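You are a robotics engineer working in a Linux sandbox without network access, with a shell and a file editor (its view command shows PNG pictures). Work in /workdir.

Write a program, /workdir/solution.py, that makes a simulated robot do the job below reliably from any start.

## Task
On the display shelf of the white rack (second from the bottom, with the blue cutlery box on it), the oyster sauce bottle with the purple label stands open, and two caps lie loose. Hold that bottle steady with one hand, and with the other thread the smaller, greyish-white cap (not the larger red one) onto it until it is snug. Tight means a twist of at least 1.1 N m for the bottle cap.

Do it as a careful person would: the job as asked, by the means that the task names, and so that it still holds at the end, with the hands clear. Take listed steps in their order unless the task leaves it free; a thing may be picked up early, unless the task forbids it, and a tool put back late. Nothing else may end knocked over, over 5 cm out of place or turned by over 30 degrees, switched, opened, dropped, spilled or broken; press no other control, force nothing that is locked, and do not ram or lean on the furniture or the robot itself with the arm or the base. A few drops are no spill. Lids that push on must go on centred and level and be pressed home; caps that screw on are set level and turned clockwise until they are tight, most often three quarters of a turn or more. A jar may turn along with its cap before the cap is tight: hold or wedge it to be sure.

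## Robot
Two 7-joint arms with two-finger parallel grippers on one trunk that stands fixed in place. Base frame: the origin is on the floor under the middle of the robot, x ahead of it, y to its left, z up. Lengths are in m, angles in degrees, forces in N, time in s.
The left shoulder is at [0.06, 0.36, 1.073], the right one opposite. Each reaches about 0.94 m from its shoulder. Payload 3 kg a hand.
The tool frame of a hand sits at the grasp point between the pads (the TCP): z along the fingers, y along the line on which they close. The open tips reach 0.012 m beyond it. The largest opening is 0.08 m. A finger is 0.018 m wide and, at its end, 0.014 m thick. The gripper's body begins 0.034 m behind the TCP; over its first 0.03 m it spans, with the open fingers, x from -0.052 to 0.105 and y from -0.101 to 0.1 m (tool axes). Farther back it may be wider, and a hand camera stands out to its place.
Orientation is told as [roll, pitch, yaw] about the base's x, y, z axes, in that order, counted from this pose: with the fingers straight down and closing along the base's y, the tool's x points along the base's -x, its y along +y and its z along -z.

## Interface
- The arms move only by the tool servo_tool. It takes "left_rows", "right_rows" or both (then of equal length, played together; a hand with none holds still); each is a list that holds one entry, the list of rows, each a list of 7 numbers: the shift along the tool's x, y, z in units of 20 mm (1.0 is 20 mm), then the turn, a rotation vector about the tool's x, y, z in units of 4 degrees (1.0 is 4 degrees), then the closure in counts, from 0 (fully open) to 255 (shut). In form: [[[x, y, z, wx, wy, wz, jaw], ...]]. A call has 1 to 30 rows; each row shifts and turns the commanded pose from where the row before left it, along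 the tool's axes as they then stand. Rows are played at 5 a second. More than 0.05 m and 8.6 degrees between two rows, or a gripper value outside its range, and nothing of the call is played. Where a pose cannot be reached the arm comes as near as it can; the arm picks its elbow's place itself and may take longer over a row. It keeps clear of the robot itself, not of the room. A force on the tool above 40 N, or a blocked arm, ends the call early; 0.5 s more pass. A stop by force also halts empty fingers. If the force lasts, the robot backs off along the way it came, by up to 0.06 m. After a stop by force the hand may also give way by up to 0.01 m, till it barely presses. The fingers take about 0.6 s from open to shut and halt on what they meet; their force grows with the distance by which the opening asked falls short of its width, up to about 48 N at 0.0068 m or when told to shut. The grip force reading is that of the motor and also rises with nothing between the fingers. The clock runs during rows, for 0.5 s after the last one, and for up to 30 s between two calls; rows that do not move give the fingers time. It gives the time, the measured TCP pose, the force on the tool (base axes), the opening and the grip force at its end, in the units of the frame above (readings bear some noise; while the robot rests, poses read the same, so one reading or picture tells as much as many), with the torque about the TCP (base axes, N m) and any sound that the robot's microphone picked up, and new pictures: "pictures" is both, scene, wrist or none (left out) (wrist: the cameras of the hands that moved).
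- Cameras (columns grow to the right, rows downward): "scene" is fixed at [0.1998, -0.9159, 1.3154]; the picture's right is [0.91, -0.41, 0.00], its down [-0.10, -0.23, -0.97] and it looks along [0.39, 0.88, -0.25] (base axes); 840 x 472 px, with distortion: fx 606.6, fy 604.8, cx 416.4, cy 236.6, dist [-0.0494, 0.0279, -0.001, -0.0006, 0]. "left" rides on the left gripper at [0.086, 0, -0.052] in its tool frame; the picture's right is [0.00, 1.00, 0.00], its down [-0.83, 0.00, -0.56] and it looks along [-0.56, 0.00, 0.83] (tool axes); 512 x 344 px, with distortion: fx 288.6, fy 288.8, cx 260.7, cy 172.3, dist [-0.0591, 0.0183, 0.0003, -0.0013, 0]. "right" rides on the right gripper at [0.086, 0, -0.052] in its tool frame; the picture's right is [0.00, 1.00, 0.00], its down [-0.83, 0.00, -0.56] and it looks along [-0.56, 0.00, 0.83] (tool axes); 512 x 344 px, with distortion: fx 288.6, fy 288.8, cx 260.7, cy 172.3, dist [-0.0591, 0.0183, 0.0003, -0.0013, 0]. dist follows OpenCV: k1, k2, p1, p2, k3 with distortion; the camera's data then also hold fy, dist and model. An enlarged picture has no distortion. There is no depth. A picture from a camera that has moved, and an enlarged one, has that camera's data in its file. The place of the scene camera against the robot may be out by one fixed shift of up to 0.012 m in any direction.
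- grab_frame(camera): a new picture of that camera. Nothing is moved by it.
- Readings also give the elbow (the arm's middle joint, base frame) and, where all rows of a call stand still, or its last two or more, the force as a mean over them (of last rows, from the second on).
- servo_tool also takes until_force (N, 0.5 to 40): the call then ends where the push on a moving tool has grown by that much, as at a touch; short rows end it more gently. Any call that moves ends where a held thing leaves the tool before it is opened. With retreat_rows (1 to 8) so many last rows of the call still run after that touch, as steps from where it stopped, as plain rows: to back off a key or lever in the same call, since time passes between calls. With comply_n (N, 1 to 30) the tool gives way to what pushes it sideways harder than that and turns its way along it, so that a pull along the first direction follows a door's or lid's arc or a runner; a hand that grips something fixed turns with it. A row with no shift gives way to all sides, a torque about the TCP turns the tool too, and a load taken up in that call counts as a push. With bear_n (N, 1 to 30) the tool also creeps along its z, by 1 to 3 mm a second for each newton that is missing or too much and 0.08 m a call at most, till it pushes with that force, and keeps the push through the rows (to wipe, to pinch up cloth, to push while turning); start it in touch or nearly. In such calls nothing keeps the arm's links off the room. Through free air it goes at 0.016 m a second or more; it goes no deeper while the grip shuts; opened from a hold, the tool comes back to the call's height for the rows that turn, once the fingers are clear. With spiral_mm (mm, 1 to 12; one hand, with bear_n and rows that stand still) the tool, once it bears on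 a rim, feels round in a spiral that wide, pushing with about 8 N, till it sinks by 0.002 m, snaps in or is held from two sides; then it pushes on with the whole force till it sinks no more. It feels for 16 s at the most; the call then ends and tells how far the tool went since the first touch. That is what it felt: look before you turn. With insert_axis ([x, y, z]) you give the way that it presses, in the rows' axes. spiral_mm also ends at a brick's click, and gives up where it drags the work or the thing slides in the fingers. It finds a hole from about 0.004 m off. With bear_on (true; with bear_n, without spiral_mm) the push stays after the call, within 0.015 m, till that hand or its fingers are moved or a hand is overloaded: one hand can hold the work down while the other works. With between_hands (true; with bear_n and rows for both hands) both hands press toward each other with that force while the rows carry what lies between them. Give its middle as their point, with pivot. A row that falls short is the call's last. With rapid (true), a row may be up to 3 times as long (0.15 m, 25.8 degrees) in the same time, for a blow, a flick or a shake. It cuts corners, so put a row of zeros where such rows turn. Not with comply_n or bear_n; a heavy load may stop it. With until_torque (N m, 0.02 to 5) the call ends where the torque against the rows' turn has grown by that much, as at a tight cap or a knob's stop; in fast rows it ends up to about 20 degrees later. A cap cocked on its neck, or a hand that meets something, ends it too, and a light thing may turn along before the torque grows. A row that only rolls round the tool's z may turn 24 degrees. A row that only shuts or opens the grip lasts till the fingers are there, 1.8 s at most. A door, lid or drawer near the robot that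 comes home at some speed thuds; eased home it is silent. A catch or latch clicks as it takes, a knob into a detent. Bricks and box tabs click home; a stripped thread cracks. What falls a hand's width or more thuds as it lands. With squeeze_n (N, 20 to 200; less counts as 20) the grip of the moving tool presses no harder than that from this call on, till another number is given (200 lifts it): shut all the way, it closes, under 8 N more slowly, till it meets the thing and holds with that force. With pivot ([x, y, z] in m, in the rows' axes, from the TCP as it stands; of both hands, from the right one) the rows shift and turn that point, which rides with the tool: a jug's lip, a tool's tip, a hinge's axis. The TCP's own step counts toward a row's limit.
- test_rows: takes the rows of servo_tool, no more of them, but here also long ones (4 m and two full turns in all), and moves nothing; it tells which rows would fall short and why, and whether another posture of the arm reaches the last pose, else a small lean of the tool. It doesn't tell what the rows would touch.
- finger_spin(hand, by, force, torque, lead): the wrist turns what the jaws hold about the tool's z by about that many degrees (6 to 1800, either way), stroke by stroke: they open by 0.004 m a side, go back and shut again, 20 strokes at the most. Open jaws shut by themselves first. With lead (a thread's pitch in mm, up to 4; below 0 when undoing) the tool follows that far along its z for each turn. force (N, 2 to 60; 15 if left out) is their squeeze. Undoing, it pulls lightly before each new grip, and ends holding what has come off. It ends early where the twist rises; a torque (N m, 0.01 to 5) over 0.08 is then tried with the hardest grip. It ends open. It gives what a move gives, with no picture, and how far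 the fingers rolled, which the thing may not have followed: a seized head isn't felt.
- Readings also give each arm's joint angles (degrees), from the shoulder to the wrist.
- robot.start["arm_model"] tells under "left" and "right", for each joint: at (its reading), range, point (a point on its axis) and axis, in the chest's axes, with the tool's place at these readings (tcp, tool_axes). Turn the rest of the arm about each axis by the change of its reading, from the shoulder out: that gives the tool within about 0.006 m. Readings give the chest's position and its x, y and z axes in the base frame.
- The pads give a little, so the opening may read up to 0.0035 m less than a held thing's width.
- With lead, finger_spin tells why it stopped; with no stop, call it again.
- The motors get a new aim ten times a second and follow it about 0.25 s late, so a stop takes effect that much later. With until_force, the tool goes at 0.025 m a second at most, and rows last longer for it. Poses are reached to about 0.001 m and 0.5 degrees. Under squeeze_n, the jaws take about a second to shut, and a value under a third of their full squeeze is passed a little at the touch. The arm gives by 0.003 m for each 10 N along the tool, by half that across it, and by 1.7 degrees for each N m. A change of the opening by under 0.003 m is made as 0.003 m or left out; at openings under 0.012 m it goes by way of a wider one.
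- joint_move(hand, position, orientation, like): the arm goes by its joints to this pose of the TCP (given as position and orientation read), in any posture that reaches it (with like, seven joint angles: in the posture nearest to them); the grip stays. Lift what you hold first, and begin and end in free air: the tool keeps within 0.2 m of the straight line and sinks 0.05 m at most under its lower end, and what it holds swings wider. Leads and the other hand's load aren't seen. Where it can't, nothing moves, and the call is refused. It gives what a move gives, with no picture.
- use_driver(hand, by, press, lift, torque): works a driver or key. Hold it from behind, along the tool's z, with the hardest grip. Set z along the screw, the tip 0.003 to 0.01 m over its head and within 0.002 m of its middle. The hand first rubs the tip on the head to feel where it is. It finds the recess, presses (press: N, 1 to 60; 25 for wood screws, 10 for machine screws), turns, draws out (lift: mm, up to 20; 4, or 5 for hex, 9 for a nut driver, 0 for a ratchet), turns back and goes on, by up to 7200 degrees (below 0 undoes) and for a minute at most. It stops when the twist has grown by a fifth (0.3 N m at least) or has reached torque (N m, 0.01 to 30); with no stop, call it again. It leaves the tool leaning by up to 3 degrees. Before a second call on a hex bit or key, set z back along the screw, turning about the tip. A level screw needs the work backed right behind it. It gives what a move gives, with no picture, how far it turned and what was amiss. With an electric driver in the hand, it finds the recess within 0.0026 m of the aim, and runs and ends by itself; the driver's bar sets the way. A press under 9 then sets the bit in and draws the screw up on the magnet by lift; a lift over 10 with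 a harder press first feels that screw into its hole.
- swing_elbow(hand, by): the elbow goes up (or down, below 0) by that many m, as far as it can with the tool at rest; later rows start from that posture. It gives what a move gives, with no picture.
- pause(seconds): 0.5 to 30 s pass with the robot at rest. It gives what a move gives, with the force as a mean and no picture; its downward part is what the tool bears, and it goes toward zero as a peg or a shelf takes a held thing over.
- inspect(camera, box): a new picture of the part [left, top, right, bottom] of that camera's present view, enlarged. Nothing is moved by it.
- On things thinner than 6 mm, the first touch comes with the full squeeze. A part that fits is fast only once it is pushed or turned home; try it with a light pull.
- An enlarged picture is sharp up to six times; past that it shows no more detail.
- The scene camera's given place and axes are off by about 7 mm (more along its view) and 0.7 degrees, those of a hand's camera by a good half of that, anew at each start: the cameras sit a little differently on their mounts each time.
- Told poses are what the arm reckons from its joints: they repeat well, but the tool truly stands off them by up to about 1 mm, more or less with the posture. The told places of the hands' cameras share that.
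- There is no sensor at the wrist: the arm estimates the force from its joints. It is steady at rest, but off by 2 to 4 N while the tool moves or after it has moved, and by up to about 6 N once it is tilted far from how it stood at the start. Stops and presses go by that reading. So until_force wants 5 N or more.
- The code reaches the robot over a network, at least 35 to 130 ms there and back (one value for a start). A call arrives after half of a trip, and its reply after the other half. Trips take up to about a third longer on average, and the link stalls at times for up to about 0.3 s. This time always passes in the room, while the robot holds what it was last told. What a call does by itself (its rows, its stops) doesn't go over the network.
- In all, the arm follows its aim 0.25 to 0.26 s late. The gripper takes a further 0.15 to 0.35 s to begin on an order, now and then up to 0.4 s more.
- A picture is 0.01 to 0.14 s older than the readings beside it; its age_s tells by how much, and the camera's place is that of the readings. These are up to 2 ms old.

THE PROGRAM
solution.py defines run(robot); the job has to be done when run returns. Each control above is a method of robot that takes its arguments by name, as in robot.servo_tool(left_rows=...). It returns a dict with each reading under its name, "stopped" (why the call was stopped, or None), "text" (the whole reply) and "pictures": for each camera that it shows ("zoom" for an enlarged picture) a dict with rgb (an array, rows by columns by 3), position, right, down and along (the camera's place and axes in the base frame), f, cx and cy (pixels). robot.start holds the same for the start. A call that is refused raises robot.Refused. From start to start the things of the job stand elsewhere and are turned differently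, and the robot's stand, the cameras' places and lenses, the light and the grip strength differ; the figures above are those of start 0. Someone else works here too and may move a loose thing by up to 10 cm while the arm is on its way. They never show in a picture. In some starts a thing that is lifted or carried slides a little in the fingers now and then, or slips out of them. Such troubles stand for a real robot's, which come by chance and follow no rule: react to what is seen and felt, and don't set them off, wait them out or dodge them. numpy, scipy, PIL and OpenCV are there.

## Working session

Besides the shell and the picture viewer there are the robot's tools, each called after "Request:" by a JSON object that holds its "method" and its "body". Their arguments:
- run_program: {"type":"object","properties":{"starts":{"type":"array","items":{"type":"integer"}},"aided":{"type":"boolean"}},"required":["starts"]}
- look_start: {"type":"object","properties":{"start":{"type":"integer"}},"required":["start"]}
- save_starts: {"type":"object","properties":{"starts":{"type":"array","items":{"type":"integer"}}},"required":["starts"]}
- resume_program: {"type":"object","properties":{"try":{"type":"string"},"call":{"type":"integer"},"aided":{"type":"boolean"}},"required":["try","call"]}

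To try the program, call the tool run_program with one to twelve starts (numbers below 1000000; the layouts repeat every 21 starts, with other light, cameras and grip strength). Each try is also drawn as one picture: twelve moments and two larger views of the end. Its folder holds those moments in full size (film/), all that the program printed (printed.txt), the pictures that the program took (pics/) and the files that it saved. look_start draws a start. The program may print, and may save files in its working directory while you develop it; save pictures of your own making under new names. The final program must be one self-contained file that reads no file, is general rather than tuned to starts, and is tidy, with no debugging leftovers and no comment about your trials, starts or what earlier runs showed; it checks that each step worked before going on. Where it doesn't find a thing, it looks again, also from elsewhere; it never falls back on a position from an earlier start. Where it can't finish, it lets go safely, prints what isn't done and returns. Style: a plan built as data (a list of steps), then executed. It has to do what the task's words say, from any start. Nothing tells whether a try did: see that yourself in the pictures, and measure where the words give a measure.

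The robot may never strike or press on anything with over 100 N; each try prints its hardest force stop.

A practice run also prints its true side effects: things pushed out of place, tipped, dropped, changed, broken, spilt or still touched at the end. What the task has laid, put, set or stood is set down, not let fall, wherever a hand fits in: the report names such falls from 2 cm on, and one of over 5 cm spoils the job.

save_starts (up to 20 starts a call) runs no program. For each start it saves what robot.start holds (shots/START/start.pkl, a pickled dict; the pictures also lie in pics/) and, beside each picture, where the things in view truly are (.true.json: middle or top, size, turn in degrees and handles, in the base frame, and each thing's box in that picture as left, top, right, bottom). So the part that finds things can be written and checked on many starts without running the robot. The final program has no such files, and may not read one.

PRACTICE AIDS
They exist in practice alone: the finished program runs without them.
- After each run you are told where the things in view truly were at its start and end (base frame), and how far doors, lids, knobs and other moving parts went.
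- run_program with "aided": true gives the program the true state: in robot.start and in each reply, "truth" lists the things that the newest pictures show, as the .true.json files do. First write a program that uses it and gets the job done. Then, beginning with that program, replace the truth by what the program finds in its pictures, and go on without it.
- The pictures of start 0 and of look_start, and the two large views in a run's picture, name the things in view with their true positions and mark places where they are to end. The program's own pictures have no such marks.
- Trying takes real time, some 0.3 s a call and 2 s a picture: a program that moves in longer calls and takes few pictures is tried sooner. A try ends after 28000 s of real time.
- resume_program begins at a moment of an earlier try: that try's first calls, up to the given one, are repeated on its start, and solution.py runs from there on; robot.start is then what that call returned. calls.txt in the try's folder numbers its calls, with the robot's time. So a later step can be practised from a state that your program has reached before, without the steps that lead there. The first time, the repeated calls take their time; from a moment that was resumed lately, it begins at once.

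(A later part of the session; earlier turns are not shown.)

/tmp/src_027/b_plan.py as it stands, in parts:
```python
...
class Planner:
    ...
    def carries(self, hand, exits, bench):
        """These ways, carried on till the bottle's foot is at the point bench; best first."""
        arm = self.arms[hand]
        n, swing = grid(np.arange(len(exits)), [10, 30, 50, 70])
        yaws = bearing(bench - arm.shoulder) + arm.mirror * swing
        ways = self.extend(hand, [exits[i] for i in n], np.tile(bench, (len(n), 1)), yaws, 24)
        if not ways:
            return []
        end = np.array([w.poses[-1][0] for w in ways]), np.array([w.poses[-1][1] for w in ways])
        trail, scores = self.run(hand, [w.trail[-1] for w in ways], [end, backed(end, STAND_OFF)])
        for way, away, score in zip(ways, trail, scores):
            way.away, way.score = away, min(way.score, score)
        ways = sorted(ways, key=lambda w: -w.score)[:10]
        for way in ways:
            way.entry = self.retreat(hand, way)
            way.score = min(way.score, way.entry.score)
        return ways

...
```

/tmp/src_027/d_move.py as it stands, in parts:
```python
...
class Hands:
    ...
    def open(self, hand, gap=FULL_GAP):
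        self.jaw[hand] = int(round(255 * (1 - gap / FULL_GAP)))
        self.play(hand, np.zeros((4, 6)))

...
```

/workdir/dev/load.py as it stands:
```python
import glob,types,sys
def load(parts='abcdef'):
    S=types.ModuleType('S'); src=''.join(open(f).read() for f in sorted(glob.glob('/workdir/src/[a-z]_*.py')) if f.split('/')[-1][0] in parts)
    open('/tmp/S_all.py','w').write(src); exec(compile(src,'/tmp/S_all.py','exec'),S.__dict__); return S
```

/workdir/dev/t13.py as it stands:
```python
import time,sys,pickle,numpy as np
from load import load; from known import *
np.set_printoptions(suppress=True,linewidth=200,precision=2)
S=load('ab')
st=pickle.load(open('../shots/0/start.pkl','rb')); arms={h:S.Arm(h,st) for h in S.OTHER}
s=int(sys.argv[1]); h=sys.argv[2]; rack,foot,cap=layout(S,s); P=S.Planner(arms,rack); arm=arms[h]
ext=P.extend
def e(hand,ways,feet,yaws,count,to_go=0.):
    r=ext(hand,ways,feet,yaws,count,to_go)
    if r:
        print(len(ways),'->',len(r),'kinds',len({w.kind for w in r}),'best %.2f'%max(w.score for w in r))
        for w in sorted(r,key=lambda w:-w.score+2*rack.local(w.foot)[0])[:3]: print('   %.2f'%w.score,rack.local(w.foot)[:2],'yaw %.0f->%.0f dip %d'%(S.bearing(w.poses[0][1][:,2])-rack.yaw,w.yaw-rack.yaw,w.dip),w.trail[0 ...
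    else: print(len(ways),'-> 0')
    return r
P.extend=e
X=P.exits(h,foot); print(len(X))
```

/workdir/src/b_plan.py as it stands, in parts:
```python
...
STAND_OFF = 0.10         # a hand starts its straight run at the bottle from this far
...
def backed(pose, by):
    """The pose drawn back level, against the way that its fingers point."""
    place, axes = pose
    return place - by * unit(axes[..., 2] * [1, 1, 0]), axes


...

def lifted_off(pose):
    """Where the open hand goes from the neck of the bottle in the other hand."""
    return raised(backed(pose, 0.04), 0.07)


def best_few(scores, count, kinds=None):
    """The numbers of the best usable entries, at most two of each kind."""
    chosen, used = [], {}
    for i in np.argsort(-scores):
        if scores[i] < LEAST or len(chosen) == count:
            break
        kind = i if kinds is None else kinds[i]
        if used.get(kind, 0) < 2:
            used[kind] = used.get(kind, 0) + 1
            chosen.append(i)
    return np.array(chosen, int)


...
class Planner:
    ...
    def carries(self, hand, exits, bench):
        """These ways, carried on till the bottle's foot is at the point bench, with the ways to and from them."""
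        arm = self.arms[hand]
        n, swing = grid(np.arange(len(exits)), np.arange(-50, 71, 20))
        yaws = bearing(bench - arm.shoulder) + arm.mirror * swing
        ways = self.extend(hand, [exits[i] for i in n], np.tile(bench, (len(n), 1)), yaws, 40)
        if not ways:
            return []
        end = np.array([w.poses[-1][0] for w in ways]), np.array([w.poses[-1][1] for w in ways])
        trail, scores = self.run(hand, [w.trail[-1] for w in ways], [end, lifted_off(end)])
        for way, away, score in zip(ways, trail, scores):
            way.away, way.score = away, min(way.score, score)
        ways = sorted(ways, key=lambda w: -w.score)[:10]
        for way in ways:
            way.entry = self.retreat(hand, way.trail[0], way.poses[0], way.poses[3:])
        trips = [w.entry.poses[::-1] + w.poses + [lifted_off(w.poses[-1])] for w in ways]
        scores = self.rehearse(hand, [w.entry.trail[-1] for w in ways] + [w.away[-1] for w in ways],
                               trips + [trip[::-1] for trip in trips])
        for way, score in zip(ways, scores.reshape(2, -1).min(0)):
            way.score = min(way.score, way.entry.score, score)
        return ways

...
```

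```bash
cd /workdir && python3 - <<'E'
p='src/b_plan.py'; s=open(p).read()
i=s.index("def lifted_off"); j=s.index("def best_few"); s=s[:i]+s[j:]
s=s.replace("lifted_off(end)","backed(end, STAND_OFF)").replace("lifted_off(w.poses[-1])","backed(w.poses[-1], STAND_OFF)")
open(p,'w').write(s)
E
cd dev; sed -i 's/\[:3\]: print/[:2]: print/' t13.py; python3 t13.py 14 right | sed 's/\.\([] ]\)/\1/g; s/  */ /g';  python3 t13.py 18 right | sed 's/\.\([] ]\)/\1/g; s/  */ /g'; python3 t12.py 14 18 | grep any | sed 's/\.\([] ]\)/\1/g; s/  */ /g'
```

```text
87 -> 67 kinds 67 best 1.05
 1.05 [ 0.37 -0.55] yaw -14->-14 dip 20 [ 71 76 -64 92 64 -6 -169] [ 72 75 -65 93 64 -5 -170]
 0.98 [ 0.37 -0.55] yaw -20->-20 dip 0 [ 75 84 -82 92 -70 9 -25] [ 75 82 -83 92 -71 9 -26]
67 -> 49 kinds 49 best 1.05
 1.05 [ 0.33 -0.54] yaw -14->-14 dip 20 [ 71 76 -64 92 64 -6 -169] [ 78 71 -63 102 66 -9 -172]
 0.98 [ 0.33 -0.54] yaw -20->-20 dip 0 [ 75 84 -82 92 -70 9 -25] [ 83 82 -83 100 -73 9 -24]
588 -> 55 kinds 35 best 0.98
 0.84 [ 0.3 -0.61] yaw -20->-22 dip 0 [-105 -84 98 92 -70 9 -25] [-95 -84 93 108 -91 5 -3]
 0.98 [ 0.37 -0.51] yaw -20->-17 dip 0 [ 75 84 -82 92 -70 9 -25] [ 76 81 -81 89 -71 10 -28]
550 -> 45 kinds 24 best 0.78
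 0.76 [ 0.33 -0.24] yaw -14->11 dip 0 [-106 -83 98 89 -97 8 -1] [-108 -80 108 59 -80 11 -28]
 0.68 [ 0.34 -0.27] yaw -14->-5 dip 0 [-106 -83 98 89 -97 8 -1] [-110 -75 121 61 -64 29 -52]
585 -> 43 kinds 22 best 0.76
 0.64 [ 0.2 -0.28] yaw -20->23 dip 30 [ 73 74 -68 94 47 9 -151] [ 75 44 -32 104 38 -18 -184]
 0.68 [ 0.23 -0.2 ] yaw -14->-8 dip 0 [-106 -83 98 89 -97 8 -1] [-95 -69 123 72 -62 39 -53]
559 -> 42 kinds 22 best 0.70
 0.64 [ 0.12 -0.18] yaw -20->33 dip 30 [ 73 74 -68 94 47 9 -151] [ 82 46 -31 100 38 -16 -184]
 0.66 [ 0.13 -0.2 ] yaw -20->24 dip 30 [ 74 78 -71 93 57 12 -157] [ 95 53 -47 99 58 -9 -188]
588 -> 39 kinds 21 best 0.70
 0.64 [ 0.06 -0.17] yaw -20->34 dip 30 [ 73 74 -68 94 47 9 -151] [ 93 45 -37 105 42 -17 -184]
 0.39 [-0.03 -0.11] yaw -20->55 dip 30 [ 73 74 -68 94 47 9 -151] [ 71 35 -5 111 20 -26 -189]
585 -> 36 kinds 19 best 0.66
 0.40 [-0.12 -0.3 ] yaw 40->123 dip 10 [-39 85 75 102 -10 -22 107] [-38 83 82 139 -3 22 87]
 0.38 [-0.1 -0.1] yaw 40->112 dip 10 [-39 86 77 102 -5 -22 101] [ -4 88 81 112 -10 4 99]
600 -> 23 kinds 13 best 0.66
 0.43 [ 0.01 -0.18] yaw -14->35 dip 30 [ 72 73 -66 92 68 6 -175] [ 91 38 -27 111 53 -24 -198]
 0.38 [-0.01 -0.17] yaw -14->37 dip 30 [ 72 73 -66 92 68 6 -175] [ 91 36 -24 113 51 -26 -198]
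6
99 -> 79 kinds 79 best 1.09
 1.09 [ 0.37 -0.55] yaw -17->-17 dip 10 [ 64 80 -74 77 -35 7 -67] [ 64 78 -74 78 -36 7 -68]
 1.02 [ 0.37 -0.55] yaw -5->-5 dip 20 [ 62 82 -64 73 68 -2 -175] [ 62 80 -64 73 68 -1 -176]
79 -> 56 kinds 56 best 1.01
 1.01 [ 0.33 -0.54] yaw -5->-5 dip 20 [ 61 79 -60 74 58 -5 -169] [ 67 69 -55 87 59 -11 -176]
 0.99 [ 0.33 -0.54] yaw -11->-11 dip 0 [ 64 84 -79 73 -74 9 -25] [ 74 83 -83 84 -79 7 -18]
560 -> 66 kinds 40 best 0.99
 0.99 [ 0.4 -0.47] yaw -5->6 dip 20 [ 61 79 -60 74 58 -5 -169] [ 53 80 -55 56 52 -2 -172]
 0.97 [ 0.39 -0.51] yaw -17->-11 dip 0 [ 65 84 -78 74 -55 14 -43] [ 62 83 -77 66 -59 12 -42]
594 -> 42 kinds 29 best 0.99
 0.83 [ 0.3 -0.58] yaw -17->-16 dip 20 [ 63 76 -68 79 -4 7 -103] [ 77 70 -72 105 -5 -6 -103]
 0.97 [ 0.38 -0.43] yaw -17->-12 dip 0 [ 65 84 -78 74 -55 14 -43] [ 59 81 -66 54 -52 25 -58]
588 -> 34 kinds 20 best 0.83
 0.83 [ 0.3 -0.69] yaw -17->-19 dip 20 [ 63 76 -68 79 -4 7 -103] [ 72 69 -73 113 -6 -14 -104]
 0.78 [ 0.37 -0.43] yaw -17->-1 dip 10 [ 64 80 -74 77 -35 7 -67] [ 61 81 -73 64 -38 1 -68]
578 -> 33 kinds 19 best 0.63
 0.54 [ 0.15 -0.17] yaw -5->36 dip 30 [ 62 75 -61 74 62 8 -175] [ 76 66 -39 66 58 2 -198]
 0.54 [ 0.17 -0.15] yaw -5->22 dip 30 [ 62 75 -61 74 62 8 -175] [ 82 82 -67 57 49 17 -156]
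594 -> 34 kinds 17 best 0.54
 0.54 [ 0.06 -0.21] yaw -5->29 dip 30 [ 62 75 -61 74 62 8 -175] [ 93 54 -43 94 57 -9 -191]
 0.20 [-0.1 -0.26] yaw 37->114 dip 10 [-23 86 74 82 -6 -21 107] [-22 81 81 122 9 14 81]
576 -> 28 kinds 14 best 0.52
 0.52 [-0.04 -0.16] yaw -5->43 dip 30 [ 62 75 -61 74 62 8 -175] [ 88 43 -24 100 48 -19 -198]
 0.46 [-0.07 -0.08] yaw -17->67 dip 30 [ 64 78 -68 75 35 16 -139] [ 54 45 14 92 7 -17 -197]
594 -> 21 kinds 11 best 0.48
 0.43 [-0.14 -0.03] yaw -11->72 dip 30 [ 62 75 -63 76 40 9 -151] [ 64 48 8 86 5 -14 -191]
 0.43 [-0.1 -0.02] yaw -11->64 dip 30 [ 62 75 -63 76 40 9 -151] [ 74 53 -6 76 14 -10 -187]
8
14 left 0 any best 1.22 n>.4 1404 yaw 32 dip 10 [ 66 81 -69 58 -34 10 -73]
14 left 180 any best 0.97 n>.4 1360 yaw 40 dip 30 [ 63 81 -65 49 17 30 59]
14 right 0 any best 1.26 n>.4 1481 yaw -44 dip 0 [ 75 79 -76 91 -56 19 -43]
14 right 180 any best 0.98 n>.4 1351 yaw -12 dip 30 [-105 -82 103 91 124 24 -49]
18 left 0 any best 1.03 n>.4 1221 yaw 28 dip 20 [ 52 78 -54 49 -17 11 -103]
18 left 180 any best 0.88 n>.4 1209 yaw -20 dip 30 [ 4 81 56 47 -40 14 -22]
18 right 0 any best 1.28 n>.4 1445 yaw -56 dip 20 [ 60 80 -69 62 -3 38 -94]
18 right 180 any best 0.98 n>.4 1366 yaw -4 dip 30 [ 65 83 -75 73 123 26 -52]
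```

```bash
cd /workdir; wc -l src/*.py; ls dev; cat src/a_geom.py
```

```text
  236 src/a_geom.py
  486 src/b_plan.py
  322 src/c_see.py
   84 src/d_move.py
  494 src/e_job.py
 1622 total
S_follow.py
cmpq.py
draw.py
exp1.py
exp10.py
exp2.py
exp3.py
exp4.py
exp5.py
exp6.py
exp7.py
exp8.py
exp9.py
exp_common.py
held.py
held2.py
held3.py
held4.py
hops.py
kin.py
known.py
layouts.json
lg.sh
load.py
m.png
m.py
mk.sh
mont.py
mont2.py
moved.py
ns.py
ns2.py
ns3.py
ns4.py
ns5.py
ns6.py
ns7.py
ns8.py
ns9.py
ortho.png
ortho.py
ortho_p.py
ov.py
ovb.py
pp.sh
racks.py
rp.py
scene_0.png
scene_12.png
scene_16.png
scene_20.png
scene_4.png
scene_8.png
sing.py
slide.py
sph.py
sv.py
t1.py
t10.py
t11.py
t12.py
t13.py
t14.py
t15.py
t16.py
t17.py
t2.py
t3.py
t4.py
t5.py
t6.py
t7.py
t8.py
t9.py
tdeep.py
tplan.py
trace.py
troute.py
tsee.py
tw.py
tw2.py
wrist_0.png
wrist_14.png
wrist_7.png
"""Screws the small grey cap onto the open oyster sauce bottle on the display shelf.

The shelf above leaves no room for an upright hand over the bottle. So one hand (the
worker) brings the bottle out by its neck and gives it to the other (the holder), which
holds it steady while the worker fetches the cap and screws it on. Then the worker takes
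the bottle back and stands it where it stood.
"""
from types import SimpleNamespace

import cv2
import numpy as np
from scipy import ndimage, optimize
from scipy.spatial.transform import Rotation

# ---------------------------------------------------------------- sizes (m)
SHELF_Z = 0.800          # top of the display shelf
BEAM_FOOT_Z = 0.750      # lower edge of its front beam
CEILING_Z = 1.186        # lower edge of the next shelf
BAY_WIDTH = 1.12         # between the front posts
BAY_DEPTH = 0.49
BOTTLE_RADIUS, BOTTLE_HEIGHT = 0.027, 0.181
NECK_GRIP = 0.170        # heights on the bottle at which the hands take it
BODY_GRIP = 0.060
CAP_RADIUS, CAP_HEIGHT = 0.019, 0.014
PAD_AHEAD = 0.003        # the middle of the pads lies this far beyond the TCP
FULL_GAP = 0.08

X, Y, UP = np.eye(3)
OTHER = {"left": "right", "right": "left"}


class Trouble(Exception):
    """A step did not work and cannot be made good."""


# ---------------------------------------------------------------- poses
def turn(axis, degrees):
    """Rotation matrices about x, y or z (axis 0, 1 or 2) for an array of angles."""
    angle = np.radians(degrees)
    i, j = (axis + 1) % 3, (axis + 2) % 3
    out = np.zeros(np.shape(angle) + (3, 3))
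    out[..., axis, axis] = 1
    out[..., i, i] = out[..., j, j] = np.cos(angle)
    out[..., j, i] = np.sin(angle)
    out[..., i, j] = -out[..., j, i]
    return out


def apply(rot, vec):
    return (rot @ np.asarray(vec, float)[..., None])[..., 0]


def transposed(rot):
    return np.swapaxes(rot, -1, -2)


def unit(vec):
    return vec / np.linalg.norm(vec, axis=-1, keepdims=True)


def wrap(degrees):
    return (degrees + 180) % 360 - 180


def rotvec(rot):
    return Rotation.from_matrix(rot.reshape(-1, 3, 3)).as_rotvec().reshape(rot.shape[:-1])


def from_rotvec(vec):
    return Rotation.from_rotvec(vec.reshape(-1, 3)).as_matrix().reshape(vec.shape + (3,))


def heading_of(yaw):
    return turn(2, yaw)[..., 0]


def bearing(vec):
    return np.degrees(np.arctan2(vec[..., 1], vec[..., 0]))


def aimed(yaw, dip):
    """Tool axes with the fingers pointing along yaw and dip degrees down, camera on top."""
    return turn(2, yaw) @ turn(1, dip) @ np.array([[0.0, 0, 1], [0, -1, 0], [1, 0, 0]])


FINGERS_DOWN = np.diag([-1.0, 1, -1])


def axes_of(orientation):
    roll, pitch, yaw = orientation
    return turn(2, yaw) @ turn(1, pitch) @ turn(0, roll) @ FINGERS_DOWN


def orientation_of(axes):
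    rot = axes @ FINGERS_DOWN
    yaw = bearing(rot[:, 0]) if np.hypot(rot[0, 0], rot[1, 0]) > 1e-6 else 0.0
    rest = turn(2, -yaw) @ rot
    roll, pitch = np.degrees([np.arctan2(-rest[1, 2], rest[1, 1]), np.arctan2(-rest[2, 0], rest[0, 0])])
    return [float(roll), float(pitch), float(yaw)]


def sweep(poses, step=0.02, swing=5.0):
    """Poses (place, axes) in small steps along straight legs; the first pose is left out."""
    out = []
    for (p0, r0), (p1, r1) in zip(poses, poses[1:]):
        spin = rotvec(transposed(r0) @ r1)
        size = max(np.linalg.norm(p1 - p0, axis=-1).max() / step,
                   np.degrees(np.linalg.norm(spin, axis=-1).max()) / swing)
        count = max(1, int(np.ceil(size)))
        out += [(p0 + (p1 - p0) * t, r0 @ from_rotvec(spin * t)) for t in np.arange(1, count + 1) / count]
    return out


# ---------------------------------------------------------------- the arms
UPPER_ARM = np.array([0.0825, 0, 0.316])
FOREARM = np.array([-0.0825, 0, 0.384])
WRIST_OFFSET, HAND_LENGTH = 0.088, 0.207
STRAIGHT_ELBOW = np.degrees(np.arctan(0.0825 / 0.316) + np.arctan(0.0825 / 0.384))
LEVERS = np.array([1, 1, 1, 0.3, 0.3, 0.3])      # weighs the tool's turns against its shifts
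SHUNNED = np.array([17.2] * 6 + [0])             # how far the servo tries to keep each joint from its stops

# Balls that cover the right arm, as link, x, y, z, radius. The left arm is its mirror image.
BALLS = np.array(
    [(1, 0, 0, 0, .07), (1, 0, .07, 0, .062), (1, 0, 0, .08, .062), (1, 0, 0, .16, .06),
     (2, -.0825, 0, -.09, .06), (2, -.04, .03, -.04, .06), (2, 0, .06, 0, .06),
     (3, 0, 0, 0, .058), (3, 0, -.06, 0, .06), (3, -.065, -.025, .04, .06), (3, -.0825, 0, .1, .06),
     (4, 0, 0, -.22, .06), (4, 0, .04, -.17, .05), (4, 0, .075, -.12, .038), (4, 0, .085, -.07, .042),
     (4, 0, .08, 0, .054), (4, 0, .03, 0, .054),
     (5, 0, 0, 0, .056), (5, -.045, 0, -.01, .05), (5, -.088, 0, -.04, .052), (5, -.088, 0, .02, .048),
     (6, 0, 0, -.135, .048), (6, 0, -.066, -.125, .028), (6, 0, .065, -.115, .022),
     (6, .098, 0, -.069, .026), (6, .06, 0, -.09, .014), (6, -.036, 0, -.056, .021)]
    + [(6, 0, y, z, .026) for y in np.linspace(-.079, .079, 6) for z in (-.058, -.08)]
    + [(6, 0, y, -.018, .012) for y in (-.052, .052)])
BALL_LINK, BALL_RADIUS = BALLS[:, 0].astype(int), BALLS[:, 4]
BALL_SLACK = np.where(BALL_LINK == 6, 0.008, 0.0)   # the hand's way is known better than the arm's


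class Arm:
    """Kinematics of one arm. Postures are arrays of seven joint readings in degrees."""

    def __init__(self, hand, start):
        model = start["arm_model"][hand]
        self.hand = hand
        self.mirror = 1 if hand == "right" else -1
        self.shoulder = np.array(start["chest position"]) + model["point"][0]
        self.low, self.high = np.array(model["range"]).T

    def links(self, q):
        """Origins and axes of the seven links; the last is the tool."""
        q = np.asarray(q, float)
        rots = []
        for k in range(7):
            joint = turn(1, q[..., k]) if k % 2 else turn(2, self.mirror * q[..., k])
            rots.append(rots[-1] @ joint if rots else joint)
        elbow = self.shoulder + rots[2] @ UPPER_ARM
        wrist = elbow + rots[3] @ FOREARM
        tcp = wrist - WRIST_OFFSET * rots[5][..., 0] + HAND_LENGTH * rots[6][..., 2]
        shoulder = np.broadcast_to(self.shoulder, elbow.shape)
        return np.stack([shoulder, shoulder, elbow, elbow, wrist, wrist, tcp], -2), np.stack(rots, -3)

    def tool(self, q):
        origins, rots = self.links(q)
        return origins[..., 6, :], rots[..., 6, :, :]

    def balls(self, q):
        origins, rots = self.links(q)
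        return origins[..., BALL_LINK, :] + apply(rots[..., BALL_LINK, :, :], BALLS[:, 1:4] * [1, self.mirror, 1])

    def postures(self, places, axes, spacing=10.0):
        """All postures for these tool poses, and for each the number of its pose."""
        last = np.arange(self.low[6] + 4, self.high[6], spacing)
        which = np.repeat(np.arange(len(places)), len(last))
        q7 = np.tile(last, len(places))
        r6 = axes[which] @ turn(2, -self.mirror * q7)
        wrist = places[which] - HAND_LENGTH * r6[..., 2] + WRIST_OFFSET * r6[..., 0]
        back = apply(transposed(r6), self.shoulder - wrist)
        a, b = np.linalg.norm(UPPER_ARM), np.linalg.norm(FOREARM)
        found = []
        with np.errstate(invalid="ignore"):
            q4 = STRAIGHT_ELBOW + np.degrees(np.arccos(((back ** 2).sum(-1) - a * a - b * b) / (2 * a * b)))
            seen = -(turn(1, -q4) @ UPPER_ARM + FOREARM)
            spread = np.arccos(seen[:, 2] / np.hypot(back[:, 0], back[:, 2]))
            for wrist_side in (1, -1):
                q6 = wrap(np.degrees(np.arctan2(-back[:, 0], back[:, 2]) + wrist_side * spread) - 90) + 90
                q5 = wrap(np.where(seen[:, 0] < 0, 180, 0) - bearing(apply(turn(1, q6), back)))
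                r3 = r6 @ turn(1, -q6) @ turn(2, -q5) @ turn(1, -q4)
                for side in (1, -1):
                    q1 = bearing(side * r3[:, :, 2])
                    q2 = side * np.degrees(np.arccos(r3[:, 2, 2]))
                    q3 = bearing(side * r3[:, 2, :] * [-1, 1, 1])
                    m = self.mirror
                    found.append(np.stack([m * q1, q2, m * q3, q4, m * q5, q6, q7], -1))
        q, which = np.concatenate(found), np.tile(which, 4)
        good = ((q > self.low) & (q < self.high)).all(-1)
        return q[good], which[good]

    def rates(self, q):
        """The tool's pose, and how it shifts and turns with each joint."""
        origins, rots = self.links(q)
        tcp = origins[..., 6, :]
        pins = np.stack([rots[..., k, :, 1] if k % 2 else self.mirror * rots[..., k, :, 2] for k in range(7)], -2)
        levers = tcp[..., None, :] - origins[..., [0, 0, 0, 3, 4, 4, 6], :]
        return tcp, rots[..., 6, :, :], np.concatenate([np.cross(pins, levers), pins], -1)

    def self_motion(self, q):
        """The change of the joints, of length one, that leaves the tool at rest."""
        return np.linalg.svd(self.rates(q)[2])[0][..., -1]

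    def follow(self, q, poses):
        """The postures that the servo goes through along these poses, and how sure that is (1 is sure).

        The servo moves the joints as little as it can, but swings the elbow to keep them off their stops.
        Near a singular posture it may take either of two branches.
        """
        q = np.array(q, float)
        trail, sure = [q], 9.0
        for place, axes in poses:
            q = np.clip(q, self.low + SHUNNED, self.high - SHUNNED)
            for _ in range(3):
                tcp, now, rates = self.rates(q)
                error = np.concatenate([place - tcp, rotvec(axes @ transposed(now))], -1)
                square = transposed(rates) @ rates + 1e-5 * np.eye(6)
                q = q + np.clip(np.degrees(rates @ np.linalg.solve(square, error[..., None]))[..., 0], -30, 30)
            weakest = np.sqrt(np.linalg.eigvalsh(square * LEVERS * LEVERS[:, None])[..., 0])
            sure = np.minimum(sure, np.where(np.linalg.norm(error, axis=-1) < 0.002, weakest / 0.02 - 1, -1))
            trail.append(q)
        return np.stack(trail, -2), sure

    def leeway(self, q):
        """By how many degrees postures are clear of where the arm swings its elbow of itself."""
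        return (np.minimum(q - self.low, self.high - q) - SHUNNED).min(-1)

    def ease(self, q):
        """How far postures are from joint stops and full stretch: 1 is ample, 0 is at the limit."""
        stops = np.minimum(q - self.low, self.high - q).min(-1)
        return np.minimum((stops - 3) / 12, (q[..., 3] - STRAIGHT_ELBOW) / 22)
```

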